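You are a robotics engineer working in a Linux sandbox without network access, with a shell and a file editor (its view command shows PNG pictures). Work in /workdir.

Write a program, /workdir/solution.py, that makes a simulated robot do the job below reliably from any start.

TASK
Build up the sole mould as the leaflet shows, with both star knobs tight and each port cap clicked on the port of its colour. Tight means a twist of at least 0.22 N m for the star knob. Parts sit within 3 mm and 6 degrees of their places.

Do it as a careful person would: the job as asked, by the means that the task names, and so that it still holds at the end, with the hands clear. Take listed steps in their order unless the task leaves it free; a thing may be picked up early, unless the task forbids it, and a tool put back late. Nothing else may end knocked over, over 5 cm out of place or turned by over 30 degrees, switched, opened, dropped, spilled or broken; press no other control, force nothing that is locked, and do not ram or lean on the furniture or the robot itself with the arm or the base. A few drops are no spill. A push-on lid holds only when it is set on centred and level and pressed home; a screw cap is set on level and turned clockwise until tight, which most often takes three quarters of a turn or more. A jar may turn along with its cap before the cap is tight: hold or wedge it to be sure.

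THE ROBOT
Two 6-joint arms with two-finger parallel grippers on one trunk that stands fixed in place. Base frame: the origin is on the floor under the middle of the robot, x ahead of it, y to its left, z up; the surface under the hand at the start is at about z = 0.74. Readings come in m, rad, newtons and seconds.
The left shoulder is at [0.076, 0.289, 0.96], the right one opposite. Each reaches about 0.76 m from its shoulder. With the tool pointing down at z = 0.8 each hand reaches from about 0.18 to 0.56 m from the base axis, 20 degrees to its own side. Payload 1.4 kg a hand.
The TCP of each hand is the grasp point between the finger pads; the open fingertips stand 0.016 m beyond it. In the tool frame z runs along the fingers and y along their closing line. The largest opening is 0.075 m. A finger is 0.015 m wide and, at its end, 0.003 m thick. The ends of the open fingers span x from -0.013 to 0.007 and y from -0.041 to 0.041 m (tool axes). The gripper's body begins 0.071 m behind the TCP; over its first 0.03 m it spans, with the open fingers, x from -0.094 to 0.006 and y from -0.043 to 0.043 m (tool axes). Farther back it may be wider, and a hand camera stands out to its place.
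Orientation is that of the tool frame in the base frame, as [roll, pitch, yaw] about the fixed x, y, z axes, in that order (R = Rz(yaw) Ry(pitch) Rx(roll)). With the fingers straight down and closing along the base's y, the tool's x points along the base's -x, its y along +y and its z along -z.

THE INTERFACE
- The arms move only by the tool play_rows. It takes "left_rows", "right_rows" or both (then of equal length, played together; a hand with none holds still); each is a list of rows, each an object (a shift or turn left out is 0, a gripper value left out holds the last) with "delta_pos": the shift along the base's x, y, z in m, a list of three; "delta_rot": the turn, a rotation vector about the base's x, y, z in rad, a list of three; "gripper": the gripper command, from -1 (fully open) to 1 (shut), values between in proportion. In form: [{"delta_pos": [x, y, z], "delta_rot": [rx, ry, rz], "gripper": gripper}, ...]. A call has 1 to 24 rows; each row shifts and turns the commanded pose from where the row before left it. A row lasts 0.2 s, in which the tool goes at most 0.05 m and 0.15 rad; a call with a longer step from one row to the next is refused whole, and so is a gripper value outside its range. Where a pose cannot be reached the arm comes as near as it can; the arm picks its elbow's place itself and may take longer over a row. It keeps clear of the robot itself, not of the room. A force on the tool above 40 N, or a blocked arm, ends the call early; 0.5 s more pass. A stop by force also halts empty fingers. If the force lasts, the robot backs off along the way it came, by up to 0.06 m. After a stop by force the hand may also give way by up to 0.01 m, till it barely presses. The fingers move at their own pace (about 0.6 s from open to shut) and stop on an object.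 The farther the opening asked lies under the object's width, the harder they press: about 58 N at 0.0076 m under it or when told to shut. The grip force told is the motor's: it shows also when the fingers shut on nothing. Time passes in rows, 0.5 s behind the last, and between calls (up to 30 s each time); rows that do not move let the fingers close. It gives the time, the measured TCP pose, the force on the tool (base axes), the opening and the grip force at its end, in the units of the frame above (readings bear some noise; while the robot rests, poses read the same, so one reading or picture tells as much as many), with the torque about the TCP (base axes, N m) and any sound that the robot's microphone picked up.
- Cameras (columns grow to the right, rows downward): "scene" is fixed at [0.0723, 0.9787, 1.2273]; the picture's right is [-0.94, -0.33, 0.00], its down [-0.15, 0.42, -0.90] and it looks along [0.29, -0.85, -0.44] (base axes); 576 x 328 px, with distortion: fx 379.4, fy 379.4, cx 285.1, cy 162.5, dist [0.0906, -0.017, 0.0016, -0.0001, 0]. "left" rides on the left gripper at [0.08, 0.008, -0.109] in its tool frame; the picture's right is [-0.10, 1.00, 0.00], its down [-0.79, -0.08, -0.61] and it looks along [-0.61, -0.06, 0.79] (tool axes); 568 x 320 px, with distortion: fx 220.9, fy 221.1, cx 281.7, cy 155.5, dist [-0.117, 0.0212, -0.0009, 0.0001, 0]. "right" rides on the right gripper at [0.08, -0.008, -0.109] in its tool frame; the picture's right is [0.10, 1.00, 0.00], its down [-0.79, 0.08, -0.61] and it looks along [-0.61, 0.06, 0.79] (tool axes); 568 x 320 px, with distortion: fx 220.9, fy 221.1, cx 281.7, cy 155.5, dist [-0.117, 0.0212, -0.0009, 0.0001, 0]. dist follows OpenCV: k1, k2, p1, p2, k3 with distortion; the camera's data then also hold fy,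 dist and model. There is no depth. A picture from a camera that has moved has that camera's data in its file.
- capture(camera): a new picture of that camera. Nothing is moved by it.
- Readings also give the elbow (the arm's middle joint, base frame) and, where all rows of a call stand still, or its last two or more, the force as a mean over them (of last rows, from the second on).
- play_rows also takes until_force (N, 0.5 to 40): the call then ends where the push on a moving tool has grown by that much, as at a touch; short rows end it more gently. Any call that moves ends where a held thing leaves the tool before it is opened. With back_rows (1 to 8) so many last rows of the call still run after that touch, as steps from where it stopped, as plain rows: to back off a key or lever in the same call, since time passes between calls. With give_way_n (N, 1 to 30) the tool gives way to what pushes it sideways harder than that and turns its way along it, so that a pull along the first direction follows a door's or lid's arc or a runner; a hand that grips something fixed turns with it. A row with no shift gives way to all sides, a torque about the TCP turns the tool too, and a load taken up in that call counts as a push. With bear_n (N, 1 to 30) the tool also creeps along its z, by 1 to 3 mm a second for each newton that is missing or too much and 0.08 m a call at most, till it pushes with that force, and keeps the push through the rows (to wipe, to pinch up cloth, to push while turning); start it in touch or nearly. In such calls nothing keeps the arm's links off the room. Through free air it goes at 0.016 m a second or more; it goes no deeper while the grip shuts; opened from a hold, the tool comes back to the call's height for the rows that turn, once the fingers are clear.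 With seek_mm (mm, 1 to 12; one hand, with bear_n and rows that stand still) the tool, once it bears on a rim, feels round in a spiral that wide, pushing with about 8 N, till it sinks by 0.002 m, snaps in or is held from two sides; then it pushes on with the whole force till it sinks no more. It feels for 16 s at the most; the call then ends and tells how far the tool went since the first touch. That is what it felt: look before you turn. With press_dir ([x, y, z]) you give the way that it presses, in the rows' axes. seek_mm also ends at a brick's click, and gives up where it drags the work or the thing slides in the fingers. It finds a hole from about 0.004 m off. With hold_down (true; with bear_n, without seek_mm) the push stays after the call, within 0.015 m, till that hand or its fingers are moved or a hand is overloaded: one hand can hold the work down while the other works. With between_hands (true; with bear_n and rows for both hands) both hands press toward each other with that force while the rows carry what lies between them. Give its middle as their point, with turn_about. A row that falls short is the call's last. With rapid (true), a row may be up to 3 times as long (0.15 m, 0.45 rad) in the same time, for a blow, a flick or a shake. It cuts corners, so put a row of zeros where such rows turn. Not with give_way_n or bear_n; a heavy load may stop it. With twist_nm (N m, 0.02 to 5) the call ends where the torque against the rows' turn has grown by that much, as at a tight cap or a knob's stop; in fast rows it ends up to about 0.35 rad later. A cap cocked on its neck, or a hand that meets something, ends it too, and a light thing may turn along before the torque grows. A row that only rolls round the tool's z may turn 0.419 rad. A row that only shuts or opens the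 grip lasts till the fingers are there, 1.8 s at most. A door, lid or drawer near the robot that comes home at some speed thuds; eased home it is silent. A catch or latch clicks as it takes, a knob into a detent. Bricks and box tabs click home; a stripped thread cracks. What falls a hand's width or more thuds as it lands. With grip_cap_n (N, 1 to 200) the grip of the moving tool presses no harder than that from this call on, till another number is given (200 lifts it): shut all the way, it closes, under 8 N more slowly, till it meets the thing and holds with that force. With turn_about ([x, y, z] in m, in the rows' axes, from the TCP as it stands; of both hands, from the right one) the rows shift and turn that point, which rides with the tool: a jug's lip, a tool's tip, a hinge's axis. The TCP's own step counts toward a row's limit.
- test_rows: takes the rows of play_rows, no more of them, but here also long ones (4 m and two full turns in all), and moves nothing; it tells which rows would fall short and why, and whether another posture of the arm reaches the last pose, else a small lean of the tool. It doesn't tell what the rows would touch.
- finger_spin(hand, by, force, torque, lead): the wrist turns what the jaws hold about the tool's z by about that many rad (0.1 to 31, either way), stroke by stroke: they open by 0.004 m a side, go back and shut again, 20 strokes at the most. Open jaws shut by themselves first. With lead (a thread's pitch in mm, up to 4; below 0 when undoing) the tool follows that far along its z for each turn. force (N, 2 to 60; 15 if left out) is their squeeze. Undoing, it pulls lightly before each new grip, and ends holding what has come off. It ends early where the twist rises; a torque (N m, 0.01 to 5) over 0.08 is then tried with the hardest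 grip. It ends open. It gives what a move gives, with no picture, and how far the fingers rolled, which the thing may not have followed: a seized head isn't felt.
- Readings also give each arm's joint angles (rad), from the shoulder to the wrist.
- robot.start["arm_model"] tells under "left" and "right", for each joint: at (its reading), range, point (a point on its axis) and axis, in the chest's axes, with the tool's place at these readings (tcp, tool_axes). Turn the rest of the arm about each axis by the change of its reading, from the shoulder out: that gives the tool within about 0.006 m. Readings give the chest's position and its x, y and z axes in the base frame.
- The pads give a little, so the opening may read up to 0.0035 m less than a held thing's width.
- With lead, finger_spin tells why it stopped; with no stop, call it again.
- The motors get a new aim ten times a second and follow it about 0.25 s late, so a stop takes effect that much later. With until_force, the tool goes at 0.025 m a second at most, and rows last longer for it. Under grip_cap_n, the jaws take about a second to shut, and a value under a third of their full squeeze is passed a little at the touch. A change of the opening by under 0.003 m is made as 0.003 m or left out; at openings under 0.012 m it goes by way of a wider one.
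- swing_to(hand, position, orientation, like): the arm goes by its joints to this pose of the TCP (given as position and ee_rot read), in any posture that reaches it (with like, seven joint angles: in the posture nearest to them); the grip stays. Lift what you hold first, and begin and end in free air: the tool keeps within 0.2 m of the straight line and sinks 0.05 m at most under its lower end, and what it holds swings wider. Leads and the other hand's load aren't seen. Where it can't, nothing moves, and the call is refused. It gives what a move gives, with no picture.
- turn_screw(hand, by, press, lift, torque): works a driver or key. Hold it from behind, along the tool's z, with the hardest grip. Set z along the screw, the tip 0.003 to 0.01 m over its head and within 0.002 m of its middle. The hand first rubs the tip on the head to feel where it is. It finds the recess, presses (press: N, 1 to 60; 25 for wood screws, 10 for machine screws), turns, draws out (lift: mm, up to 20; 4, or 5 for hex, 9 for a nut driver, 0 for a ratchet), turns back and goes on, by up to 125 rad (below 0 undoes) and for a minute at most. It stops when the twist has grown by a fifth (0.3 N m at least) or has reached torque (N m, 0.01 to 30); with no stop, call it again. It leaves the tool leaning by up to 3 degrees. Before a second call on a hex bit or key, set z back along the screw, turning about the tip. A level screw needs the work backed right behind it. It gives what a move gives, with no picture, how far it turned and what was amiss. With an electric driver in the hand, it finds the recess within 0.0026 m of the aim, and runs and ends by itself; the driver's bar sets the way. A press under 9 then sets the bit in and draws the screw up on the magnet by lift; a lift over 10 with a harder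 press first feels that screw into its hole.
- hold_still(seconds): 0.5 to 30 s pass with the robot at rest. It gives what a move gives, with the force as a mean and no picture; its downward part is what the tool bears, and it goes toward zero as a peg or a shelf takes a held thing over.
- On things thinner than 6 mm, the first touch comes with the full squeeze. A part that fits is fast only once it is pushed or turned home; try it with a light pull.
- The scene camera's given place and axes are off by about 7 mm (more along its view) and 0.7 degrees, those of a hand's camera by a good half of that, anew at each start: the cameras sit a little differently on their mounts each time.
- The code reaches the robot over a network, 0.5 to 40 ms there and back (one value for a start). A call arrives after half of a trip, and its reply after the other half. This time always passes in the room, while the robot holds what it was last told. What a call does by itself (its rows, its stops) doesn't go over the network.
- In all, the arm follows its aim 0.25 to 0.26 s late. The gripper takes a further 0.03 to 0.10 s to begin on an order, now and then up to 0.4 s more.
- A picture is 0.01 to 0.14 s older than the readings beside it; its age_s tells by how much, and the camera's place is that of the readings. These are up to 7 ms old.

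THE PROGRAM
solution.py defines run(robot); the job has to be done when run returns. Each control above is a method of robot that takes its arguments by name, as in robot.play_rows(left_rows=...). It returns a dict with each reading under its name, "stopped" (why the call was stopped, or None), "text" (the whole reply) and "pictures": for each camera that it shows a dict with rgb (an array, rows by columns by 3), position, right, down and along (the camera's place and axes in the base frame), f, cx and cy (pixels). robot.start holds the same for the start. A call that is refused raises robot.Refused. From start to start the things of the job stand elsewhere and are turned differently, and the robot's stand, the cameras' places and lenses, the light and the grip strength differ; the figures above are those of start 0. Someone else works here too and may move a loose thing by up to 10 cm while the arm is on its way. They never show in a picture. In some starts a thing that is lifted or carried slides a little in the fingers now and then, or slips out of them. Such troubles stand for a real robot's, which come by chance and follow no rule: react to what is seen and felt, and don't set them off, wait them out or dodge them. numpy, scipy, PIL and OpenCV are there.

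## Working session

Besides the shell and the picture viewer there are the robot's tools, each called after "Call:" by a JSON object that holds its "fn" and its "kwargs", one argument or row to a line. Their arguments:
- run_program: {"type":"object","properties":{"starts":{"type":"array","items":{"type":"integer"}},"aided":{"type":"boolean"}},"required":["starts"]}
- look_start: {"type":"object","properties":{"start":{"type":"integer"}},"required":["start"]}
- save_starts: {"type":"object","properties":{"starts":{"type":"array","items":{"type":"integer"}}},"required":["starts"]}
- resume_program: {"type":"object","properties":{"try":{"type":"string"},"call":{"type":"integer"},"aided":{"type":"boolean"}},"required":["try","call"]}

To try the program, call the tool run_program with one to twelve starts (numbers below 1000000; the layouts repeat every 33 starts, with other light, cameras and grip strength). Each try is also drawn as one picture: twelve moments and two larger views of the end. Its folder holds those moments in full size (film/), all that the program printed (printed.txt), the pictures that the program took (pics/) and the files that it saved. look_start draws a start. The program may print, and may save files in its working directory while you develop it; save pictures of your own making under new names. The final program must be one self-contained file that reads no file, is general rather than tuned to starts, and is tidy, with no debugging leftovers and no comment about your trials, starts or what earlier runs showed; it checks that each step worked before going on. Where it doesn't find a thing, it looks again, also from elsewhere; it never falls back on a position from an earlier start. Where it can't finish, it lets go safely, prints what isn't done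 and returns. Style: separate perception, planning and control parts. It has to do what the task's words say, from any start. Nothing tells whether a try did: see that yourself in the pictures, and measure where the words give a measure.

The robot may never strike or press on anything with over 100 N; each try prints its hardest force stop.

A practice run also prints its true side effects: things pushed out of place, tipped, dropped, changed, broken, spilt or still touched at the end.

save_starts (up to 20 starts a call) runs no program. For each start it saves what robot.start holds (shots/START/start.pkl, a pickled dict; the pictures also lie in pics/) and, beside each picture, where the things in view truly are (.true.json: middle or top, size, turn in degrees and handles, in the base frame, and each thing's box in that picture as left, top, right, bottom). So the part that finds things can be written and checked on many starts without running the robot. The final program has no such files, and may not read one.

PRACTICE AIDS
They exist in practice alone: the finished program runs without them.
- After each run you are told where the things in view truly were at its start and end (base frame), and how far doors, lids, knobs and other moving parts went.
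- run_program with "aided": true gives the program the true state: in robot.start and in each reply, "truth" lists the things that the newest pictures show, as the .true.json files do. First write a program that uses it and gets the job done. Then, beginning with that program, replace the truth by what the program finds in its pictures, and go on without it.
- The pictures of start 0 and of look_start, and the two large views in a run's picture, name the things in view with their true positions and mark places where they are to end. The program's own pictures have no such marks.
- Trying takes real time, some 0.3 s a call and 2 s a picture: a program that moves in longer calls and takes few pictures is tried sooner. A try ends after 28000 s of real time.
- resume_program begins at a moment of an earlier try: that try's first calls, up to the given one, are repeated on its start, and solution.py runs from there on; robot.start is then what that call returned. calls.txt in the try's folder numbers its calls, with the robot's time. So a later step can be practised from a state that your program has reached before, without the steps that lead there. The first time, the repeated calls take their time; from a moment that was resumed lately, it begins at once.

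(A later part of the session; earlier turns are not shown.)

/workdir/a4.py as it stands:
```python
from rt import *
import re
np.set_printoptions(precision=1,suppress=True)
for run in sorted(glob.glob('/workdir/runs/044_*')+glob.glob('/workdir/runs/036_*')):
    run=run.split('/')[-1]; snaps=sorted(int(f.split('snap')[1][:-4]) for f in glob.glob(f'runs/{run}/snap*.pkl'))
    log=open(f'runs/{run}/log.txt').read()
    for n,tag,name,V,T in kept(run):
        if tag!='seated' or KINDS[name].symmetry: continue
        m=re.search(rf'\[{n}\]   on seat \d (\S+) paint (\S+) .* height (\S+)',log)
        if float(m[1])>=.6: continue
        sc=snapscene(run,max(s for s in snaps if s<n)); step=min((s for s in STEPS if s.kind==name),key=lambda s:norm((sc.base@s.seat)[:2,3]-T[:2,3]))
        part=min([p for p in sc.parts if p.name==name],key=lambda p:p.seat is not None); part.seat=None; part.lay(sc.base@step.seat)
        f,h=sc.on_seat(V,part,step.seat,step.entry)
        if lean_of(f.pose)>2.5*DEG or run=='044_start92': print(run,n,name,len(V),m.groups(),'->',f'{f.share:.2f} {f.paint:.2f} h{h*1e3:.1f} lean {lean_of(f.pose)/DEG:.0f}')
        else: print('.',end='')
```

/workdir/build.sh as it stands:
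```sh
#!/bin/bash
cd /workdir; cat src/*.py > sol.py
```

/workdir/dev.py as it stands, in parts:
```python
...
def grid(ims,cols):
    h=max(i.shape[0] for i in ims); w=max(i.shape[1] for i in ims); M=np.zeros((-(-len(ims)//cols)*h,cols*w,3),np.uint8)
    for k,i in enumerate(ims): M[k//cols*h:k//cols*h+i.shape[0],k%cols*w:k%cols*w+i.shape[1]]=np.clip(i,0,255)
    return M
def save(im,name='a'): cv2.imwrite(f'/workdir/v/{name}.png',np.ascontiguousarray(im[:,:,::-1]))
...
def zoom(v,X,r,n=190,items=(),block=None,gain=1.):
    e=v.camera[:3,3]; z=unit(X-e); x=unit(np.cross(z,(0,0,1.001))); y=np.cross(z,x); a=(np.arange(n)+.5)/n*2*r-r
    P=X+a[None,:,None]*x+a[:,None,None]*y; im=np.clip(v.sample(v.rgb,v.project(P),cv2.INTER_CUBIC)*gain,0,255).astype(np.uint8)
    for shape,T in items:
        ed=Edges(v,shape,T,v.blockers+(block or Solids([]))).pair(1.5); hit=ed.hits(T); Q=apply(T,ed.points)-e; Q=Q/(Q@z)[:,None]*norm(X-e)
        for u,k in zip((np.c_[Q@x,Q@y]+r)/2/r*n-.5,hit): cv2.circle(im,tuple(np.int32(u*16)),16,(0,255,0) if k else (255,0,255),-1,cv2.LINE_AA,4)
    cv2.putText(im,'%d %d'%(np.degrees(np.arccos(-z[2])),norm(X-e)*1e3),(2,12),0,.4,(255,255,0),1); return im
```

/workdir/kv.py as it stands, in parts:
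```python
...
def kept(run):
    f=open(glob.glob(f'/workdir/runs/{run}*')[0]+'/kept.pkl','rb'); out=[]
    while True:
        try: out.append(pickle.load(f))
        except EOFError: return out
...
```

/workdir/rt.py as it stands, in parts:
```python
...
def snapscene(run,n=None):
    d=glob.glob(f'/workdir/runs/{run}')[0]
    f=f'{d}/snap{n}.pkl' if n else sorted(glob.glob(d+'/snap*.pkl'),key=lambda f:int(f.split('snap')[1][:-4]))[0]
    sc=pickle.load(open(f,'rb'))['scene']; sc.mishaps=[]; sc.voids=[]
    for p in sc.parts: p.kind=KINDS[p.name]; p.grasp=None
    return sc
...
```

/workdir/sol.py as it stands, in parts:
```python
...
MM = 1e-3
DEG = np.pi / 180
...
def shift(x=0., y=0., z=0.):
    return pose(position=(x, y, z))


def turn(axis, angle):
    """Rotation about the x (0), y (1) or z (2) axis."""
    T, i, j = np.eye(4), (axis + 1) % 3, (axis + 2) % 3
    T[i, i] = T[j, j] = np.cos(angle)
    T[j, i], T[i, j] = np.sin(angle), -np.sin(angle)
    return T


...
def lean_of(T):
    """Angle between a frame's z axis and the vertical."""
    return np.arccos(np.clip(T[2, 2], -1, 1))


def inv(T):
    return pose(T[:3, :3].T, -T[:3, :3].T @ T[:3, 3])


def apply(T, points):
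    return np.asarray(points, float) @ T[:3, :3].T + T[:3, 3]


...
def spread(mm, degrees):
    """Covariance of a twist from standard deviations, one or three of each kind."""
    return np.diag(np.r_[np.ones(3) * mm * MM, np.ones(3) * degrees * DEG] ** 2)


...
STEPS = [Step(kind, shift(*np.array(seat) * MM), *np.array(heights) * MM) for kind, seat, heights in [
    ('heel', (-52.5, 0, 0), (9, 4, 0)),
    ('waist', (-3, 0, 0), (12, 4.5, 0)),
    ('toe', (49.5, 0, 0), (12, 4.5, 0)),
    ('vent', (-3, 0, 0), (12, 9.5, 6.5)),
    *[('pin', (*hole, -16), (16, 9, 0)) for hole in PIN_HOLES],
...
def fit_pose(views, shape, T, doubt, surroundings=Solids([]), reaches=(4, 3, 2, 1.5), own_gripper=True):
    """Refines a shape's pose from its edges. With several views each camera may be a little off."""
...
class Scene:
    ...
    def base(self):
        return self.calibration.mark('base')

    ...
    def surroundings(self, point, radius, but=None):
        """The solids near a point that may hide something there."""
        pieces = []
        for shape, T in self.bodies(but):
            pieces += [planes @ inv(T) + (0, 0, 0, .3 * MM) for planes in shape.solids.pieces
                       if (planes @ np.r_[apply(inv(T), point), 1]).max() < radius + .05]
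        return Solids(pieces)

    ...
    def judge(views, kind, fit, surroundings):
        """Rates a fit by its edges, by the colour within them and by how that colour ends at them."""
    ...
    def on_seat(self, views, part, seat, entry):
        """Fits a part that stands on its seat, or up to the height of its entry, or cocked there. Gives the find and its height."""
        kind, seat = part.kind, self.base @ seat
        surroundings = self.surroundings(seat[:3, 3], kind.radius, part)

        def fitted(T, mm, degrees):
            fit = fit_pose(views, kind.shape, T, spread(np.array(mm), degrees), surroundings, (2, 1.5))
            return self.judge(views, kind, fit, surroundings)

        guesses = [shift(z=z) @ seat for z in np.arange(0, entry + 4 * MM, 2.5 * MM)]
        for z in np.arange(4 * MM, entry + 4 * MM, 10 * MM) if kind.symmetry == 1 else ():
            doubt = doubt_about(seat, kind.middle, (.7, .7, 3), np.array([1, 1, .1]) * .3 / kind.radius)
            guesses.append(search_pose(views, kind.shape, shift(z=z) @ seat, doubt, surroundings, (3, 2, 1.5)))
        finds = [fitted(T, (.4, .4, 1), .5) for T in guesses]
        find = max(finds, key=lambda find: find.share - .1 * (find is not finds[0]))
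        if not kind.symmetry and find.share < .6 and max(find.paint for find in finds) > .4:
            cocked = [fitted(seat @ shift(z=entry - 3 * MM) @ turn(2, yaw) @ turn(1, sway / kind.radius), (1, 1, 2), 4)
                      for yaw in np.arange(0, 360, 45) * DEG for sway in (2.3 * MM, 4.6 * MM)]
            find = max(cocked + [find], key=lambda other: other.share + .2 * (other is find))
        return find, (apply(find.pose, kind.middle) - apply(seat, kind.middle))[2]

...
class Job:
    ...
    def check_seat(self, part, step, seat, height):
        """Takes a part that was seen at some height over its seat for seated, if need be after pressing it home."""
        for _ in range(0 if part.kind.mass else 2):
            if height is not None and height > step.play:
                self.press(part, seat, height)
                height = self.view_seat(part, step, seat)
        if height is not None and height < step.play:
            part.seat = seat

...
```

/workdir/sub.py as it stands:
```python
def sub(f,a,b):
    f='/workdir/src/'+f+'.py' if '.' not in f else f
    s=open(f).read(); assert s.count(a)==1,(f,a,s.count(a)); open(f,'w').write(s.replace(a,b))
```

```bash
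cd /workdir && cat src/c_mould.py; sed -n 254,275p src/h_job.py; cat devrun.py
```

```text
BASE_HEIGHT, BOARD_HEIGHT = 22, 8
SOLE = np.array([(26.9, 28.8), (15.2, 27.4), (3.5, 25.7), (-8.2, 23.9), (-20, 22.9), (-31.8, 22.7), (-43.6, 22.3),
                 (-55.4, 21.1), (-66.3, 16.8), (-73.6, 7.8), (-74.8, -3.9), (-69.5, -14.2), (-59.4, -20.2),
                 (-47.8, -22.2), (-36, -22.9), (-24.2, -23.7), (-12.4, -24.7), (-.7, -26), (11.1, -27.6),
                 (22.8, -28.6), (34.6, -28.2), (46.3, -26.1), (57.3, -21.8), (66.7, -14.8), (73.3, -5),
                 (75.5, 6.5), (71.3, 17.3), (61.8, 24.1), (50.5, 27.4), (38.7, 28.8)])
PIN_HOLES = [(x, y) for x in (-80, 80) for y in (-42, 42)]
STUDS = [(-113, 0), (113, 0)]
PORTS = {'red': (-118, -56), 'blue': (118, -56)}
DOWELS = [(-62, 0), (-40, 0), (-18, 0), (12, 0), (34, 3), (60, 3)]
RACK_PINS, RACK_SPRUE, RACK_HEIGHT = [(115, y) for y in (100, 58, 16, -26)], (115, -85), 14


def smooth(outline, n):
    spline = CubicSpline(np.arange(len(outline) + 1), np.vstack([outline, outline[:1]]), bc_type='periodic')
    return spline(np.arange(n) * len(outline) / n)


def base_shape():
    """The mould base; its origin is the middle of its top, x runs from heel to toe."""
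    shape = Shape().prism(box(-135, 135, -75, 75), -20, 0, 6, crease=False).rim(smooth(SOLE, 90), .3, 99)
    for x, y in PIN_HOLES:
        shape.hole(x, y, 5.33, 0)
    for x, y in PORTS.values():
        shape.rim(circle(x, y, 13.72), .45, 99).block(circle(x, y, 4.8, 8), 0, 14)
    for x, y in STUDS:
        shape.block(circle(x, y, 4.3, 8), 0, 48)
    for x, y in DOWELS:
        shape.block(circle(x, y, 3.3, 6), 0, 9)
    return shape


def board_shape(depth, width):
    return Shape().prism(box(-depth / 2, depth / 2, -width / 2, width / 2), -BOARD_HEIGHT, 0, 8, crease=False)


def sole_outline(grown):
    points = smooth(SOLE, 400)
    return points + grown * unit(np.roll(points, -1, 0) - np.roll(points, 1, 0))[:, ::-1] * (1, -1)


def sole_side(side):
    """One long side of the inserts' outline, from heel to toe."""
    points = sole_outline(-.2)
    points = np.roll(points, -points[:, 0].argmin(), 0)
    tip = points[:, 0].argmax()
    return points[:tip + 1] if side < 0 else np.vstack([points[tip:], points[:1]])[::-1]


def resampled(line, step):
    lengths = np.r_[0, np.cumsum(norm(np.diff(line, axis=0)))]
    at = np.linspace(0, lengths[-1], max(2, round(lengths[-1] / step) + 1))
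    return np.c_[np.interp(at, lengths, line[:, 0]), np.interp(at, lengths, line[:, 1])]


def insert_shape(x0, x1, holes):
    """The piece of the sole between two cuts, centred between them."""
    sides = [sole_side(side) for side in (-1, 1)]
    sides = [np.c_[x, np.interp(x, *s.T)] for s in sides for x in [np.linspace(max(x0, s[0, 0]), min(x1, s[-1, 0]), 300)]]
    middle = np.array([(x0 + x1) / 2, 0])
    fine, coarse = (np.vstack([resampled(sides[0], step), resampled(sides[1], step)[::-1]]) - middle for step in (3, 14))
    fine = fine[norm(fine - np.roll(fine, 1, 0)) > .1]
    shape = Shape().rim(fine, 12, 3).rim(fine, 0, 3, -1).block(coarse, 0, 12)
    for x, y, radius in holes:
        shape.hole(x - middle[0], y, radius, 12).hole(x - middle[0], y, radius, 0, -1)
    return shape


def ring_shape(side):
    """The side ring on the base's -y or +y side; its origin lies midway between its holes."""
    points = sole_outline(1.1)
    points = np.roll(points, -np.argmax(points[:, 1] * side < 0), 0)
    curve = resampled(points[points[:, 1] * side > .25], 4)[::-1]
    outline = np.vstack([curve, np.array([(94.9, .25), (94.9, 54.87), (-94.9, 54.87), (-94.9, .25)]) * side]) - (0, 42 * side)
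    shape = Shape().rim(outline, 24, 4).rim(outline, 0, 8, -1)
    steps = np.vstack([(-95 * side, .25 * side), resampled(curve, 16), (95 * side, .25 * side)]) - (0, 42 * side)
    for a, b in zip(steps, steps[1:]):
        shape.block([a, b, (b[0], 13 * side), (a[0], 13 * side)], 0, 24)
    for x in (-80, 80):
        shape.hole(x, 0, 5.5, 24)
    return shape


def plate_shape():
    """The core plate; its origin is the middle of the face that rests on the rings."""
    half = np.array([(95, -55), (95, -15), (127, -15), (127, 15), (95, 15), (95, 55)])
    shape = Shape().rim(np.vstack([half, -half]), 8, 6).rim(np.vstack([half, -half]), 0, 12, -1)
    shape.block(box(-95, 95, -55, 55), 0, 8).block(box(-127, 127, -15, 15), 0, 8).block(SOLE[::3] * .9, -8, 0)
    for x, y, radius in [(*p, 5.5) for p in PIN_HOLES] + [(*p, 4.6) for p in STUDS] + [(50, 0, 6.3)]:
        shape.hole(x, y, radius, 8)
    shape.prism(box(-39.5, 21, -7.7, 7.7), 21.2, 35, 3, crease=False)
    return shape.block(box(-39, -29, -5, 5), 8, 21).block(box(9, 19, -5, 5), 8, 21)


def knob_shape():
    shape, arc = Shape().cylinder(9, 0, 11, (.5, .5)), np.linspace(-75, 75, 6) * DEG
    centres = circle(0, 0, 10, 5)
    outline = np.array([c + 8.15 * np.array([np.cos(k * 72 * DEG + a), np.sin(k * 72 * DEG + a)])
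                        for k, c in enumerate(centres) for a in arc])
    shape.rim(outline, 24.4, 99, 1, False).rim(outline, 11.6, 99, -1, False)
    for centre in centres:
        shape.barrels.append(np.r_[centre, 8, 11.6, 24.4] * MM)
        shape.block(circle(*centre, 8, 8), 11, 25)
    return shape.block(centres, 11, 25).hole(0, 0, 4, 0, -1)


def leaflet_shape():
    """The leaflet on its stand, as steps; its origin is the middle of its lower edge."""
    shape = Shape()
    for k in range(15):
        shape.block(box(10 * k - 4, 170, -216, 216), 0, 20 * k + 22)
    return shape


class Kind:
    """What the parts of one kind have in common.

    symmetry: how many turns about its z axis look alike (0: round). rests: the pitches, in degrees,
    at which it can lie on a level surface. grips: across which faces it is held, as middle, axis of the
    closing line, and width. leeway: how far it may lean when it is let go and still right itself.
    props: how high above the surface it may lie. ends: the heights of the end with a spot in its middle and of
    the plain end, and a radius outside that spot. painted: which of its solids have the paint.
    """

    def __init__(self, shape, paint, symmetry, rests, grips, mass=0., leeway=0, props=(0,), ends=None, slotted=False,
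                 painted=slice(None), bore=0):
        self.shape, self.paint, self.symmetry, self.mass = shape, paint, symmetry, mass
        self.leeway, self.props, self.ends, self.slotted = leeway * DEG, np.array(props) * MM, ends, slotted
        self.rests, self.bore = np.array(rests) * DEG, bore * MM
        lines = {'x': turn(2, np.pi / 2), 'y': np.eye(4), 'z': turn(0, np.pi / 2)}
        self.grips = [(shift(*np.array(middle) * MM) @ lines[axis], width * MM) for middle, axis, width in grips]
        self.corners = np.vstack(shape.corners)
        self.middle = (self.corners.min(0) + self.corners.max(0)) / 2
        self.radius = norm(self.corners - self.middle).max()
        self.body = np.vstack([.7 * corners + .3 * corners.mean(0) for corners in shape.corners[painted]])

    def accepts(self, find, margin=0.):
        return find.paint > .4 and find.share > (.78 if self.paint == 'metal' else .48) + margin

    def resting(self, x, y, level, yaw, pitch):
        """Its pose when it lies with its middle over a point."""
        R = turn(2, yaw) @ turn(1, -pitch)
        middle = apply(R, self.middle)
        return shift(x - middle[0], y - middle[1], level - apply(R, self.corners)[:, 2].min()) @ R

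    def yaws(self, pitch, step):
        """The turns about the vertical that look different at that pitch."""
        repeats = self.symmetry if abs(np.sin(pitch)) < .1 else 1
        return np.arange(0, 2 * np.pi / repeats - 1e-6, step) if repeats else [0.]


def round_grips(width, heights, length=None):
    """Grips across a round part at some heights, and from end to end."""
    return [((0, 0, z), 'y', width) for z in heights] + ([((0, 0, length / 2), 'z', length)] if length else [])


def cap_kind(colour):
    shape = Shape().cylinder(8.85, 0, 23.2, upper=(.6, .6)).hole(0, 0, 4.85, 0, -1)
    return Kind(shape, colour, 0, (0, 90, 180), round_grips(17.7, (13, 17), 23.2), leeway=18, ends=(0, 23.2, 6.8))


KINDS = {
    'heel': Kind(insert_shape(-76.5, -28.5, [(-62, 0, 3.4), (-40, 0, 3.4)]), 'metal', 1, (0,),
                 [((9, 0, 7), 'y', 44.5), ((.7, -1, 7), 'x', 46.5)], slotted=True),
    'waist': Kind(insert_shape(-27.5, 21.5, [(-18, 0, 3.4), (-3, 0, 7.35), (12, 0, 3.4)]), 'metal', 1, (0,),
                  [((0, -.3, 7), 'y', 52), ((0, 0, 7), 'x', 49)], slotted=True, bore=24),
    'toe': Kind(insert_shape(22.5, 76.5, [(34, 3, 3.4), (60, 3, 3.4)]), 'metal', 1, (0,),
                [((-13, .4, 7), 'y', 57), ((-.6, 4, 7), 'x', 52.8)], slotted=True),
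    'vent': Kind(Shape().cylinder(6.95, 0, 13.2, (1, 1), (.5, .5)).rim(circle(0, 0, 3.6, 10), 13.2, 99), 'brass', 0, (0, 90, 180),
                 round_grips(13.8, (4, 7, 10), 13.2), leeway=22, ends=(13.2, 0, 5.2)),
    'pin': Kind(Shape().cylinder(5, 0, 58, (1.3, 2), (1.5, 3)), 'steel', 0, (0, 90), round_grips(10, (34, 44), 58)),
    'outer ring': Kind(ring_shape(-1), 'metal', 1, (0,), [((0, 1.7, 19), 'y', 29.5)], mass=.45),
    'inner ring': Kind(ring_shape(1), 'metal', 1, (0,), [((0, -2, 19), 'y', 30)], mass=.45),
    'plate': Kind(plate_shape(), 'metal', 1, (0,), [((0, 0, 28), 'y', 15.6), ((-9.2, 0, 28), 'x', 60.5)],
                  mass=.6, painted=slice(2), props=(5, 0)),
    'sprue': Kind(Shape().cylinder(5.9, 0, 8, (1.8, 1.8)).cylinder(12, 8, 22).hole(0, 0, 7, 22), 'brass', 0, (0, 50, 90, 180),
                  round_grips(24, (12, 15)) + [((4, 0, 11), 'z', 22)], leeway=8, bore=16),
    'collar': Kind(Shape().cylinder(11.9, 0, 8).hole(0, 0, 4.65, 8).hole(0, 0, 4.65, 0, -1), 'slate', 0, (0, 90),
                   round_grips(24, (5, 6)) + [((8, 0, 4), 'z', 8)], leeway=30, bore=14),
    'knob': Kind(knob_shape(), 'black', 5, (0, 58, 90, 180), [((.95, 0, 18), 'x', 34.1), ((2, 0, 18), 'y', 35), ((3, 0, 12.5), 'z', 25)],
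                 leeway=12, painted=slice(1, None)),
    'red cap': cap_kind('red'),
    'blue cap': cap_kind('blue'),
}
LEAFLET = leaflet_shape()
LANDMARKS = {
    'base': base_shape(),
    'parts board': board_shape(300, 260).block(box(99.5, 131.5, -120, 120), 0, RACK_HEIGHT),
    'plates board': board_shape(310, 270),
}

# The leaflet's steps: the kind of part and its seat on the base, then heights above that seat: where the part
# first touches, below which it is past all rims, and where it is let go.
class Step(namedtuple('Step', 'kind seat entry engaged release')):
    @property
    def fastened(self):
        return self.kind == 'knob' or self.kind.endswith('cap')

    @property
    def hover(self):
        return self.entry + 22 * MM

    @property
    def play(self):
        return 3.5 * MM if self.kind.endswith('cap') else 2.5 * MM if self.fastened else 2.2 * MM


STEPS = [Step(kind, shift(*np.array(seat) * MM), *np.array(heights) * MM) for kind, seat, heights in [
    ('heel', (-52.5, 0, 0), (9, 4, 0)),
    ('waist', (-3, 0, 0), (12, 4.5, 0)),
    ('toe', (49.5, 0, 0), (12, 4.5, 0)),
    ('vent', (-3, 0, 0), (12, 9.5, 6.5)),
    *[('pin', (*hole, -16), (16, 9, 0)) for hole in PIN_HOLES],
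    ('outer ring', (0, -42, 0), (42, 33, 0)),
    ('inner ring', (0, 42, 0), (42, 33, 0)),
    ('plate', (0, 0, 24), (24, 20, 0)),
    ('sprue', (50, 0, 24), (8, 4, 0)),
    *[('collar', (*stud, 32), (16, 10, 0)) for stud in STUDS],
    *[('knob', (*stud, 40), (8, 5, 0)) for stud in STUDS],
    *[(colour + ' cap', (*port, 0), (14, 10, 0)) for colour, port in PORTS.items()]]]
        steady, slid = self.scene.in_hand(views, part, doubt)
        if slid and not part.kind.mass:
            T = arm.tool
            arm.lift(20 * MM)
            views.append(self.look(part.hand))
            arm.line(T, 7 * MM)
            steady, slid = self.scene.in_hand(views, part, doubt)
        find, view = slid or steady, views[0]
        self.note('  in hand', len(views), 'SLID' if slid else '', f'{find.share:.2f} p{find.paint:.2f} e{find.ends:.1f}', show(difference(find.pose @ part.grasp.contact, part.grasp.held @ part.grasp.contact)),
                  'base', None if view.base is None else show(difference(view.base, self.scene.base))[:3])
        self.keep('hand', part.name, views, view.tool @ find.pose)
        part.grasp, part.down = part.grasp._replace(tool=inv(find.pose)), -view.tool[2, :3]
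        return self.scene.base if view.base is None else view.base

    def correct_grasp(self, part, rise):
        """Takes note that a held part is higher than it looks: it is nearer to the camera, along the same ray."""
        tool, T = self.arms[part.hand].tool, self.held_pose(part)
        ray = apply(T, part.kind.middle) - (tool @ self.scene.calibration.mount(part.hand))[:3, 3]
        part.grasp = part.grasp._replace(tool=inv(shift(*ray * rise / min(ray[2], -.6 * norm(ray))) @ T) @ tool)

    def held_pose(self, part):
        return self.arms[part.hand].tool @ part.grasp.held
"""Dev harness: logs calls and kept views."""
import sys,pickle,time,traceback,os,glob,re
os.environ['OMP_NUM_THREADS']=os.environ['OPENBLAS_NUM_THREADS']='1'
from sol import *
cv2.setNumThreads(1); Find.__new__.__defaults__=(0,); Grasp.__new__.__defaults__=(.075,)
np.set_printoptions(precision=1,suppress=True,linewidth=200)
TN={'heel':'heel insert','waist':'waist insert','toe':'toe insert','vent':'vent plug','pin':'guide pin','outer ring':'outer side ring','inner ring':'inner side ring','plate':'core plate','sprue':'sprue bush','collar':'clamp collar','knob':'star knob','red cap':'red port cap','blue cap':'blue port cap'}
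class Spy:
    def __init__(s,r): s.r=r; s.start=r.start; s.Refused=r.Refused; s.f=open('texts.txt','w'); s.n=0; s.truth=None; s.last=None
    def __getattr__(s,name):
        def f(**k):
            out=getattr(s.r,name)(**k); s.n+=1; s.truth=out.get('truth',s.truth)
            if name!='capture':
                s.last=out; h=k.get('hand') or ('left' if 'left_rows' in k else 'right')
                t=out['text']; t=' '.join(l for l in t.split('\n') if not l.startswith(('left_','right_','chest','clock','left joints allow','right joints allow')))
                s.f.write(f"{s.n} {name} {[(a,len(b) if a.endswith('rows') else b) for a,b in k.items()]} {out.get('stopped')} F{out.get(h+'_wrist_force')} M{out.get(h+'_moment')} w{out.get(h+'_grip_width')} | {t[:400]}\n"); s.f.flush()
            return out
        return f
class DevJob(Job):
    def __init__(s,robot,resume=None):
        s.spy=Spy(robot); s.spy.note=s.note; sys.modules['sol'].print=lambda t: s.note(t.replace('Trying anew: ',''),*([] if isinstance(sys.exc_info()[1],Trouble) else ['FAULT',traceback.format_exc()[-500:]])); s.out=open('log.txt','w'); s.k=open('kept.pkl','wb')
        if resume is None: Job.__init__(s,s.spy); return
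        run,n=resume; d=pickle.load(open(glob.glob(f'/workdir/runs/{run}*')[0]+f'/snap{n}.pkl','rb'))
        s.__dict__.update(d); s.spy.n=n; s.arms={h:Arm(s.spy,h,s.scene.calibration) for h in HANDS}
        for p in s.scene.parts: p.kind=KINDS[p.name]; p.grasp=None
        s.scene.mishaps=[]; s.scene.voids=[]
        s.to_do=STEPS[sum(p.seat is not None for p in s.scene.parts):]; s.survey=lambda:None
        s.done=defaultdict(list)
        for p in s.scene.parts:
            if p.seat is not None and p.name!=s.to_do[0].kind: s.done[p.name].append((p,min((x for x in STEPS if x.kind==p.name),key=lambda x:norm(x.seat[:2,3]-p.seat[:2,3]))))
    def note(s,*w): print(f'[{s.spy.n}]',*w,file=s.out,flush=True)
    def keep(s,*t): pickle.dump((s.spy.n,*t),s.k); s.k.flush()
    def snap(s,name=None):
        if name: pickle.dump(s.scene,open(name+'.pkl','wb'))
        else: pickle.dump({k:v for k,v in s.__dict__.items() if k not in('spy','out','k','arms','survey','done','to_do')},open(f'snap{s.spy.n}.pkl','wb')); s.note('snap')
    def check_grasp(s,part,*a):
        g0=part.grasp; r=Job.check_grasp(s,part,*a); tr=s.spy.truth
        if tr:
            tr=tr['things'] if isinstance(tr,dict) else tr; T=s.held_pose(part); m=apply(T,part.kind.middle)
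            c=[t for t in tr if t['name']==TN[part.name] and norm(t['centre']-m)<.04]; b=[t for t in tr if t['name']=='mould base']
            if b: s.spy.true_base=flat(*b[0]['centre'][:2],.762,b[0]['yaw']*DEG)
            B=s.spy.__dict__.get('true_base')
            if c and B is not None:
                t=min(c,key=lambda t:norm(t['centre']-m)); x=apply(s.scene.base@inv(B),t['centre'])
                s.note('      true-est (tool axes)',s.arms[part.hand].tool[:3,:3].T@(x-m)*1e3,'tilt',t['tilt'],'est',round(lean_of(T)/DEG,1))
                s.keep('truth',part.name,[],dict(g0=tuple(g0),doubt=a,centre=x,t=t,dyaw=yaw_of(s.scene.base@inv(B))))
        return r
    def install(s,part,step):
        s.snap(); s.note('STEP',[k for k,x in enumerate(STEPS) if x is step][0],step.kind,'t',s.spy.last and s.spy.last['clock'])
        Job.install(s,part,step); s.truly(step.kind)
    def truly(s,name):
        if not s.spy.truth: return
        s.spy.capture(camera='scene'); tr=s.spy.truth
        tr=tr['things'] if isinstance(tr,dict) else tr
        b=[t for t in tr if t['name']=='mould base']
        if not b: return
        B=flat(*b[0]['centre'][:2],.762,b[0]['yaw']*DEG)
        for t in tr:
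            x=apply(inv(B),t['centre'])*1e3
            if t['name']==TN[name] and abs(x[0])<140 and abs(x[1])<80: s.note('  TRUE',name,x,'z',(np.array(t['foot_top_z'])-.762)*1e3,'tilt',t['tilt'],'yaw',t['yaw']-b[0]['yaw'])
def guarded(job,f):
    try: f()
    except Exception: job.note(traceback.format_exc()[-700:]); print('EXC')
    job.snap('scene')
def full(robot,resume=None,steps=None):
    job=DevJob(robot,resume); t=time.time()
    if steps: job.to_do=job.to_do[:steps]
    for stage in (job.build,job.stand_clear):
        try: stage()
        except Exception as e: job.note(traceback.format_exc()[-900:]); print('STOP',repr(e)[:100])
    job.note('END',[s.kind for s in job.to_do],'real',round(time.time()-t),'cpu',round(time.process_time()),'MB',__import__('resource').getrusage(0).ru_maxrss//1024); print('left',len(job.to_do)); job.snap('scene')
```

```bash
cd /workdir && grep -n "" runs/044_start92/log.txt | awk -F'[][]' '$2>=412 && $2<=560' | cut -c1-170 | grep -v "lower\|true-est" | head -70; cat rt.py; cat kv.py | head -30
```

```text
131:[412]   TRUE toe [49.7  0.1  6. ] z [ 0. 12.] tilt 0 yaw 0.0
132:[412] snap
133:[412] STEP 3 vent t 488.0
134:[419]   inspect vent ['0.81', '0.81'] paint 0.99 ends 2.0 lean 0 [0.5 0.2 0. ]
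135:[419] vent left tight False cost 1.0 tilt 0 touch [ 0.  0. 13.]
136:[423]   before 0.75 paint 0.92 [ 0.2  0.2 -0.  -0.   0.   0. ]
137:[427]   at grasp [ 0.1 -0.   0.2 -0.  -0.  -0.1]
138:[428]   width 0.0125 0.013800000000000002
139:[431]   in hand 1  0.60 p0.83 e0.0 [-1.2 -0.  -0.3 -0.2  0.1  0. ] base [-0.   0.1  0.1]
141:[435]   in hand 1  0.80 p0.95 e0.0 [-0.1 -0.  -0.2  0.  -0.   0. ] base [0.4 0.8 0.1]
143:[438]   in hand 1  0.85 p0.94 e0.0 [ 0.   0.  -0.1  0.   0.1 -0. ] base [ 0.2  0.5 -0.1]
145:[442]   over seat [ 0.6 -0.4  2.3  0.   0.1 -0. ]
150:[446]   fitted True 8.9
151:[454]   on seat 2 0.50 paint 0.77 ends -0.2 height 12.8
152:[460]   on seat 4 0.35 paint 0.92 ends 0.6 height 0.5
153:[465]   on seat 2 0.47 paint 0.96 ends 0.3 height 2.4
154:[473]   on seat 4 0.30 paint 0.98 ends 0.4 height 0.5
155:[480]   inspect vent ['0.53', '0.47'] paint 0.78 ends 0.6 lean 90 [-4.7 -0.2  0.6]
156:[484]   inspect vent ['0.51', '0.45'] paint 0.82 ends -0.6 lean 90 [-1.6  1.5  0.2]
157:[488]   inspect vent ['0.46', '0.47'] paint 0.78 ends -0.6 lean 0 [ 0.1 -0.2 -0.5]
158:[507]   inspect vent ['0.44'] paint 0.81 ends 0.2 lean 90 [-2.9 -2.5  0.7]
159:[511]   inspect vent ['0.47'] paint 0.83 ends 0.9 lean 90 [-1.3  0.8  0.2]
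160:[515]   inspect vent ['0.43'] paint 0.80 ends 0.4 lean 180 [-0.1  1.   0.1]
161:[523]   inspect vent [] None
162:[544]   inspect vent ['0.44', '0.20'] paint 0.13 ends 0.0 lean 90 [ 1.4  4.2 -0.1]
163:[551]   inspect vent ['0.43'] paint 0.49 ends 1.1 lean 0 [-3.  -8.5  0.3]
164:[555]   inspect vent ['0.52'] paint 0.80 ends 0.8 lean 90 [-2.   0.1  0.6]
165:[559]   inspect vent ['0.45'] paint 0.82 ends 0.5 lean 90 [-1.7 -1.4  0.6]
"""offline routes: rt.py LAYOUT… (from the true places) """
from kv import *
from u2 import TN
def az(T): return f"t{np.arctan2(-T[2,0],-T[2,2])/DEG:.0f}"
def snapscene(run,n=None):
    d=glob.glob(f'/workdir/runs/{run}')[0]
    f=f'{d}/snap{n}.pkl' if n else sorted(glob.glob(d+'/snap*.pkl'),key=lambda f:int(f.split('snap')[1][:-4]))[0]
    sc=pickle.load(open(f,'rb'))['scene']; sc.mishaps=[]; sc.voids=[]
    for p in sc.parts: p.kind=KINDS[p.name]; p.grasp=None
    return sc
def truescene(s):
    sc=snapscene('029_start7'); cal=sc.calibration; cal.values=cal.values*0; tr=[]
    for t in truth(s):
        if not any(u['name']==t['name'] and norm(np.subtract(u['centre'],t['centre']))<.008 for u in tr): tr.append(t)
    b=[t for t in tr if t['name']=='mould base'][0]; cal.marks['base']=flat(*b['centre'][:2],.762,b['yaw']*DEG)
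    pins=sorted([t['centre'] for t in tr if t['name']=='guide pin'],key=lambda c:c[1]); d=np.subtract(pins[-1],pins[0]); yaw=np.arctan2(d[1],d[0])-np.pi/2
    cal.marks['parts board']=flat(*np.mean(pins,0)[:2],.748,yaw)@shift(-.115,-.037)
    pl=[t for t in tr if t['name']=='core plate'][0]; cal.marks['plates board']=flat(*pl['centre'][:2],.748,(pl['yaw']+90)*DEG)@shift(-.085,0)
    sc.parts=[Part(st.kind) for st in STEPS]; sc.leaflet=None
    for t in tr:
        if t['name'] in TN:
            p=[p for p in sc.parts if p.name==TN[t['name']] and p.pose is None][0]; k=p.kind
            pitch=min(k.rests,key=lambda a:abs(a-t['tilt']*DEG))
            p.lay(k.resting(*t['centre'][:2],max(t["foot_top_z"][0],.748*(pitch==0 and t["tilt"]>4)),t['yaw']*DEG,pitch))
    return sc
def choose(sc,step):
    parts=[p for p in sc.parts if p.name==step.kind and p.seat is None]
    seats=sorted([s for s in STEPS if s.kind==step.kind][-len(parts):],key=lambda s:(sc.base@s.seat)[1,3])
    parts.sort(key=lambda p:0 if p.spot is None else p.spot[1])
    return next(p for p,o in zip(parts,seats) if o is step)
def routes(sc,verbose=False):
    out=[]; legs=0; miss=[]
    for st in STEPS:
        p=choose(sc,st); line=''; t=time.time(); first=None; sp=p.spot; ln=None if p.pose is None else round(lean_of(p.pose)/DEG)
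        if p.pose is None: miss.append(st.kind); p.seat=st.seat; continue
        try:
            for leg in range(4):
                for tight in (False,True):
                    r=Route(Planner(sc,p,tight),p,st); r.total,h,T,g=r.pick()
                    if np.isfinite(r.total): break
                seat,P=r.put(h,g); first=first or r.total; legs+=not seat
                line+=f" | {'T'*tight}{h[0]} {r.total:.1f} d{g.touch[2]*1e3:.0f} {az(T@g.tool)} -> {'SEAT' if seat else (P[:2,3]*1e3).round()} {az(P@g.tool)}"
                if seat: break
                pit=min((0,90,180),key=lambda a:abs(a*DEG-lean_of(P))); m=apply(P,p.kind.middle)
                p.lay(p.kind.resting(m[0],m[1],apply(P,p.kind.corners)[:,2].min(),np.arctan2(-P[1,2],-P[0,2]) if pit==90 else yaw_of(P),pit*DEG))
        except Trouble as e: line+=' TROUBLE '+str(e); first=99
        p.seat=shift(z=st.entry*(st.kind=='knob'))@st.seat
        if st.kind=='knob':
            try:
                h,tools=Planner(sc,p).stroke(p.kind,sc.base@p.seat)
                if len(tools)<18: out.append(f'stroke {len(tools)}')
            except Trouble as e: out.append(str(e))
        if verbose or first>8: out.append(f'{st.kind} {(sp*1e3).round()} lean {ln} {time.time()-t:.0f}s'+line)
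    return [f'regrasps {legs} unseen {miss}']+out
if __name__=='__main__':
    for a in sys.argv[1:]:
        if a=='v': continue
        sc=truescene(int(a)) if a.isdigit() else snapscene(a)
        print(a,(sc.base[:2,3]*1e3).round(),round(yaw_of(sc.base)/DEG),'\n   '.join(routes(sc,'v' in sys.argv)),flush=True)
from dev import *
import sys
def kept(run):
    f=open(glob.glob(f'/workdir/runs/{run}*')[0]+'/kept.pkl','rb'); out=[]
    while True:
        try: out.append(pickle.load(f))
        except EOFError: return out
def scene(run): return pickle.load(open(glob.glob(f'/workdir/runs/{run}*')[0]+'/scene.pkl','rb'))
if __name__=='__main__':
    K=kept(sys.argv[1])
    if len(sys.argv)==2: print([(k[0],k[1],k[2]) for k in K])
    else:
        ims=[]; full='f' in sys.argv; bare='b' in sys.argv
        for n,tag,name,V,T in K:
            if str(n) in sys.argv[2:]:
                kind=KINDS[name]
                for v in V:
                    items=[] if bare else [(kind.shape,T)]
                    if full: ims.append(overlay(v,items,1))
                    else: ims.append(zoom(v,apply(T,kind.middle),max(.022,kind.radius*1.4),300,items))
                    cv2.putText(ims[-1],f'{n} {tag}',(2,28),0,.45,(255,255,0),1)
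        save(grid(ims,2 if full else 4))
```

```bash
cd /workdir && cat > a5.py <<'E'
from rt import *
import re
np.set_printoptions(precision=1,suppress=True)
run='044_start92'; sc=snapscene(run,412); step=STEPS[3]; part=[p for p in sc.parts if p.name=='vent'][0]; kind=part.kind
ims=[]
for n,tag,name,V,T in kept(run):
    if tag!='seated' or name!='vent' or n>480: continue
    seat=sc.base@step.seat; sur=sc.surroundings(seat[:3,3],kind.radius,part)
    for reaches,mm,deg in (((2,1.5),(1,1,2),4),((3,2,1.5),(1.5,1.5,2),6),((4,3,2,1.5),(1.5,1.5,2),8)):
        t=time.time(); res=[]
        for yaw in np.arange(0,360,45)*DEG:
            for sway in (2.3*MM,4.6*MM):
                T0=seat@shift(z=step.entry-3*MM)@turn(2,yaw)@turn(1,sway/kind.radius)
                f=sc.judge(V,kind,fit_pose(V,kind.shape,T0,spread(np.array(mm),deg),sur,reaches),sur); res.append(f)
        res.sort(key=lambda f:-f.share)
        print(n,len(V),reaches,f'{time.time()-t:.1f}s',[(round(f.share,2),round(lean_of(f.pose)/DEG),tuple(((apply(inv(seat),apply(f.pose,kind.middle)))*1e3).round(1)),round(np.arctan2(*(inv(seat)@f.pose)[1::-1,2])/DEG)) for f in res[:2]])
    for v in V: ims.append(zoom(v,apply(res[0].pose,kind.middle),.022,300,[(kind.shape,res[0].pose)]))
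save(grid(ims,4))
E
python a5.py | sed 's/np.float64//g'
```

```text
454 2 (2, 1.5) 0.1s [((0.7), 28, ((1.9), (1.9), (14.6)), 48), ((0.53), 27, ((-0.2), (-3.3), (14.6)), -95)]
454 2 (3, 2, 1.5) 0.2s [((0.73), 29, ((1.8), (1.7), (14.4)), 48), ((0.64), 27, ((-0.2), (-3.3), (14.7)), -99)]
454 2 (4, 3, 2, 1.5) 0.2s [((0.78), 29, ((1.7), (1.6), (14.4)), 48), ((0.66), 23, ((1.9), (1.9), (13.7)), 47)]
460 4 (2, 1.5) 0.2s [((0.56), 28, ((1.9), (1.8), (14.8)), 48), ((0.5), 15, ((1.2), (1.3), (15.3)), 48)]
460 4 (3, 2, 1.5) 0.3s [((0.69), 33, ((1.4), (1.4), (14.9)), 48), ((0.48), 17, ((1.1), (1.5), (15.0)), 44)]
460 4 (4, 3, 2, 1.5) 0.4s [((0.72), 33, ((1.4), (1.3), (14.8)), 48), ((0.7), 28, ((1.4), (1.4), (14.7)), 46)]
465 2 (2, 1.5) 0.1s [((0.71), 30, ((1.9), (2.2), (14.4)), 46), ((0.46), 12, ((-1.1), (1.2), (15.0)), 128)]
465 2 (3, 2, 1.5) 0.2s [((0.8), 34, ((1.4), (2.1), (14.6)), 44), ((0.53), 14, ((-0.5), (-1.3), (16.2)), -140)]
465 2 (4, 3, 2, 1.5) 0.2s [((0.84), 35, ((1.4), (1.9), (14.6)), 47), ((0.58), 15, ((1.1), (0.2), (15.7)), 37)]
473 4 (2, 1.5) 0.2s [((0.66), 31, ((2.2), (1.9), (14.6)), 47), ((0.45), 19, ((1.1), (-0.9), (15.6)), -40)]
473 4 (3, 2, 1.5) 0.3s [((0.74), 35, ((1.7), (1.7), (14.8)), 47), ((0.49), 14, ((-0.7), (1.6), (16.1)), 127)]
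473 4 (4, 3, 2, 1.5) 0.4s [((0.76), 38, ((1.7), (1.2), (14.9)), 50), ((0.54), 24, ((0.8), (1.1), (15.2)), 54)]
```

View /workdir/v/a.png

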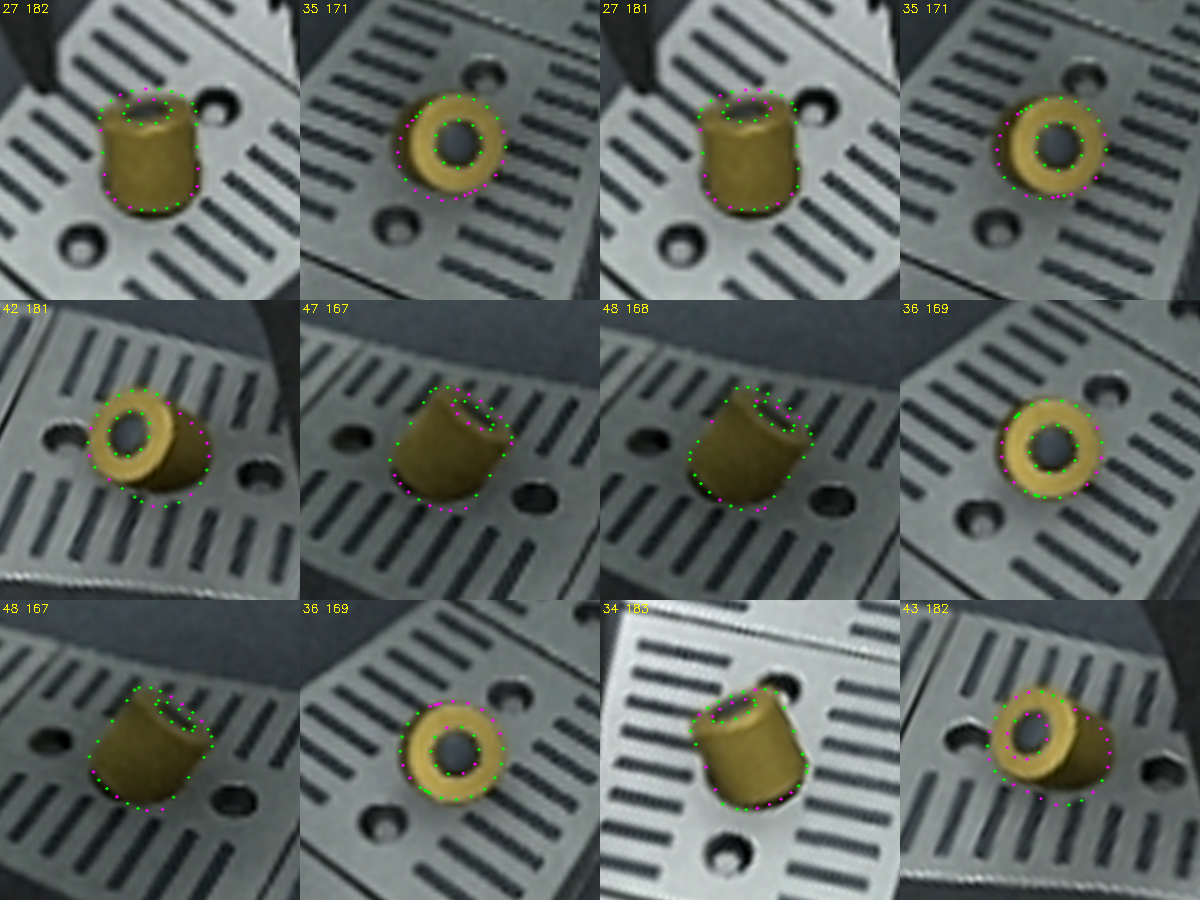

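```bash
cd /workdir && cat > ed8.py <<'E'
from sub import sub
sub('e_scene','''        def fitted(T, mm, degrees):
            fit = fit_pose(views, kind.shape, T, spread(np.array(mm), degrees), surroundings, (2, 1.5))
''','''        def fitted(T, mm, degrees, reaches):
            fit = fit_pose(views, kind.shape, T, spread(np.array(mm), degrees), surroundings, reaches)
''')
sub('e_scene','fitted(T, (.4, .4, 1), .5) for T','fitted(T, (.4, .4, 1), .5, (2, 1.5)) for T')
sub('e_scene','''            cocked = [fitted(seat @ shift(z=entry - 3 * MM) @ turn(2, yaw) @ turn(1, sway / kind.radius), (1, 1, 2), 4)
                      for yaw in np.arange(0, 360, 45) * DEG for sway in (2.3 * MM, 4.6 * MM)]
            find = max(cocked + [find], key=lambda other: other.share + .2 * (other is find))
''','''            guesses = [seat @ shift(z=entry - 3 * MM) @ turn(2, yaw) @ turn(1, sway / kind.radius)
                       for yaw in np.arange(0, 360, 45) * DEG for sway in (2.3 * MM, 4.6 * MM)]
            cocked = [fitted(T, (1.5, 1.5, 2), 8, (4, 3, 2, 1.5)) for T in guesses]
            find = max(cocked + [find], key=lambda other: other.share + .2 * (other is find))
''')
sub('h_job','''            if height is not None and height > step.play:
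                self.press''','''            if height is not None and height > step.play and lean_of(part.pose) < 12 * DEG:
                self.press''')
sub('c_mould',"('vent', (-3, 0, 0), (12, 9.5, 6.5))","('vent', (-3, 0, 0), (12, 8.3, 6.5))")
E
python ed8.py && ./build.sh && python a4.py; grep -n "" runs/044_start86/log.txt | grep -n -i "nan\|FAULT\|STEP 1[45]" | head; cat src/a_geometry.py | sed -n 1,60p
```

```text
..................................044_start92 454 vent 2 ('0.50', '0.77', '12.8') -> 0.78 0.92 h7.8 lean 29
044_start92 460 vent 4 ('0.35', '0.92', '0.5') -> 0.72 0.96 h8.2 lean 33
044_start92 465 vent 2 ('0.47', '0.96', '2.4') -> 0.84 0.97 h8.0 lean 35
044_start92 473 vent 4 ('0.30', '0.98', '0.5') -> 0.76 0.99 h8.3 lean 38
377:377:[902] STEP 14 knob t 1124.9
399:399:[947] STEP 15 knob t 1180.6
423:423:[1006]     pull nan nan [-1.9, -3.3, -3.2]
434:434:[1025] index -2147483648 is out of bounds for axis 0 with size 900. FAULT ^^^^^^^^^^^^^^^^^^^^^^
446:446:[1025] index -2147483648 is out of bounds for axis 0 with size 900. FAULT ^^^^^^^^^^^^^^^^^^^^^^
458:458:[1025] index -2147483648 is out of bounds for axis 0 with size 900. FAULT ^^^^^^^^^^^^^^^^^^^^^^
470:470:[1025] index -2147483648 is out of bounds for axis 0 with size 900. FAULT ^^^^^^^^^^^^^^^^^^^^^^
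482:482:[1025] index -2147483648 is out of bounds for axis 0 with size 900. FAULT ^^^^^^^^^^^^^^^^^^^^^^
494:494:[1025] index -2147483648 is out of bounds for axis 0 with size 900. FAULT ^^^^^^^^^^^^^^^^^^^^^^
506:506:[1025] index -2147483648 is out of bounds for axis 0 with size 900. FAULT ^^^^^^^^^^^^^^^^^^^^^^
"""Builds up the sole mould with two arms and their hand cameras.

The file has five parts: geometry, models (robot and mould), perception, planning and control,
followed by the job itself. Lengths are metres unless multiplied by MM; poses are 4x4 matrices.
"""
import contextlib
import copy
import functools
import itertools
from collections import defaultdict, namedtuple

import cv2
import numpy as np
from scipy.interpolate import CubicSpline
from scipy.spatial import ConvexHull
from scipy.spatial.transform import Rotation

MM = 1e-3
DEG = np.pi / 180
HANDS = ('left', 'right')
TABLE = 0.74


class Trouble(Exception):
    """A step did not work out."""


# ======================================================================================
# Geometry
# ======================================================================================

def pose(rotation=np.eye(3), position=(0, 0, 0)):
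    T = np.eye(4)
    T[:3, :3], T[:3, 3] = rotation, position
    return T


def shift(x=0., y=0., z=0.):
    return pose(position=(x, y, z))


def turn(axis, angle):
    """Rotation about the x (0), y (1) or z (2) axis."""
    T, i, j = np.eye(4), (axis + 1) % 3, (axis + 2) % 3
    T[i, i] = T[j, j] = np.cos(angle)
    T[j, i], T[i, j] = np.sin(angle), -np.sin(angle)
    return T


def flat(x, y, z, yaw):
    return shift(x, y, z) @ turn(2, yaw)


def yaw_of(T):
    return np.arctan2(T[1, 0], T[0, 0])


def lean_of(T):
    """Angle between a frame's z axis and the vertical."""
    return np.arccos(np.clip(T[2, 2], -1, 1))
```

```bash
cd /workdir && grep -n "class Calibration" -A 135 src/d_vision.py
```

```text
261:class Calibration:
262-    """Where the arms and their cameras truly are, found from pictures of the landmarks.
263-
264-    Per arm it estimates six joint offsets, the arm's mounting, the camera's mounting and the
265-    joints' sag per torque; per landmark its place on the table.
266-    """
267-    ARM_DOUBT = np.r_[[.05] * 6, [.012] * 3, [.025] * 3, [.004] * 3, [.008] * 3, 1e-5, .002, .003, .008, .008, 1e-5]
268-    MARK_DOUBT = np.array([.015, .015, .05])
269-    MARKS = ('base', 'parts board', 'plates board')
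270-
271-    def __init__(self, linkages, mounts):
272-        self.linkages, self.mounts = linkages, mounts
273-        self.doubt = np.r_[self.ARM_DOUBT, self.ARM_DOUBT, np.tile(self.MARK_DOUBT, len(self.MARKS))]
274-        self.values = np.zeros(len(self.doubt))
275-        self.covariance = np.diag(self.doubt ** 2)
276-        self.prior = self.values, np.diag(self.doubt ** -2)
277-        self.marks, self.sightings = {}, []
278-
279-    def columns(self, name):
280-        first = 24 * HANDS.index(name) if name in HANDS else 48 + 3 * self.MARKS.index(name)
281-        return slice(first, first + (24 if name in HANDS else 3))
282-
283-    def mark(self, name):
284-        x, y, yaw = self.values[self.columns(name)]
285-        return self.marks[name] @ flat(x, y, 0, yaw)
286-
287-    def mount(self, hand):
288-        """The camera's pose in the tool frame."""
289-        return self.mounts[hand] @ from_twist(self.values[self.columns(hand)][12:18])
290-
291-    def stand(self, hand):
292-        origin = shift(*self.linkages[hand].origin)
293-        return origin @ from_twist(self.values[self.columns(hand)][6:12]) @ inv(origin)
294-
295-    def true_frames(self, hand, q, torque):
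296-        x, stand = self.values[self.columns(hand)], self.stand(hand)
297-        return [stand @ F for F in self.linkages[hand].frames(q + x[:6] + x[18:] * torque)]
298-
299-    def tool(self, hand, q, load=0.):
300-        return self.true_frames(hand, q, self.linkages[hand].gravity(q, load))[-1]
301-
302-    def angles(self, hand, T, load=None):
303-        """The joint readings at which the tool truly has pose T. With no load given, the sag is left out."""
304-        linkage, x = self.linkages[hand], self.values[self.columns(hand)]
305-        q = linkage.angles(inv(self.stand(hand)) @ T) - x[:6]
306-        return q if load is None else q - x[18:] * linkage.gravity(q, load)
307-
308-    def locate(self, view):
309-        view.tool = self.tool(view.hand, view.reading, view.load)
310-        view.camera = view.tool @ self.mount(view.hand)
311-        view.blockers = gripper_shape(view.width).solids.placed(view.tool, 1.5 * MM)
312-
313-    def predict(self, hand, q, torque, name):
314-        """A landmark's pose in the camera frame, its slope by the estimates, and its noise."""
315-        J, own = np.zeros((6, len(self.values))), self.columns(hand)
316-        if name == 'fingers':
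317-            J[:, own][:, 12:18] = -adjoint(self.mount(hand))
318-            return inv(self.mount(hand)), J, spread(.1, .05)
319-        linkage, frames, mark = self.linkages[hand], self.true_frames(hand, q, torque), self.mark(name)
320-        camera, joints = frames[-1] @ self.mount(hand), linkage.twists(frames)
321-        J[:, own] = -adjoint(inv(mark)) @ np.c_[joints, adjoint(shift(*linkage.origin)), adjoint(camera), joints * torque]
322-        J[:, self.columns(name)] = np.eye(6)[:, [0, 1, 5]]
323-        A = adjoint(inv(mark) @ frames[-1])
324-        return inv(camera) @ mark, J, A @ PICTURE_NOISE @ A.T
325-
326-    def doubt_of(self, view, name):
327-        """The covariance of a landmark's pose as this view should show it."""
328-        _, J, noise = self.predict(view.hand, view.reading, self.linkages[view.hand].gravity(view.reading, view.load), name)
329-        return J @ self.covariance @ J.T + noise
330-
331-    def add(self, view, name, fit):
332-        torque = self.linkages[view.hand].gravity(view.reading, view.load)
333-        self.sightings.append((view.hand, view.reading, torque, name, inv(view.camera) @ fit.pose, fit.information))
334-
335-    def solve(self, rounds=2, robust=True):
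336-        for _ in range(rounds):
337-            H = self.prior[1]
338-            b = H @ (self.values - self.prior[0])
339-            for hand, q, torque, name, seen, information in self.sightings:
340-                expected, J, noise = self.predict(hand, q, torque, name)
341-                miss = to_twist(inv(seen) @ expected)
342-                W = np.linalg.solve(np.eye(6) + information @ noise, information)
343-                W = W / (1 + robust * (miss @ W @ miss) / 20)
344-                H, b = H + J.T @ W @ J, b + J.T @ W @ miss
345-            self.covariance = np.linalg.inv(H)
346-            self.values = self.values - self.covariance @ b
347-
348-    def carry_on(self, drift):
349-        """Folds all sightings into the prior, and lets the estimates drift by that share of their first doubt."""
350-        self.covariance = self.covariance + np.diag((drift * self.doubt) ** 2)
351-        self.prior, self.sightings = (self.values, np.linalg.inv(self.covariance)), []
```

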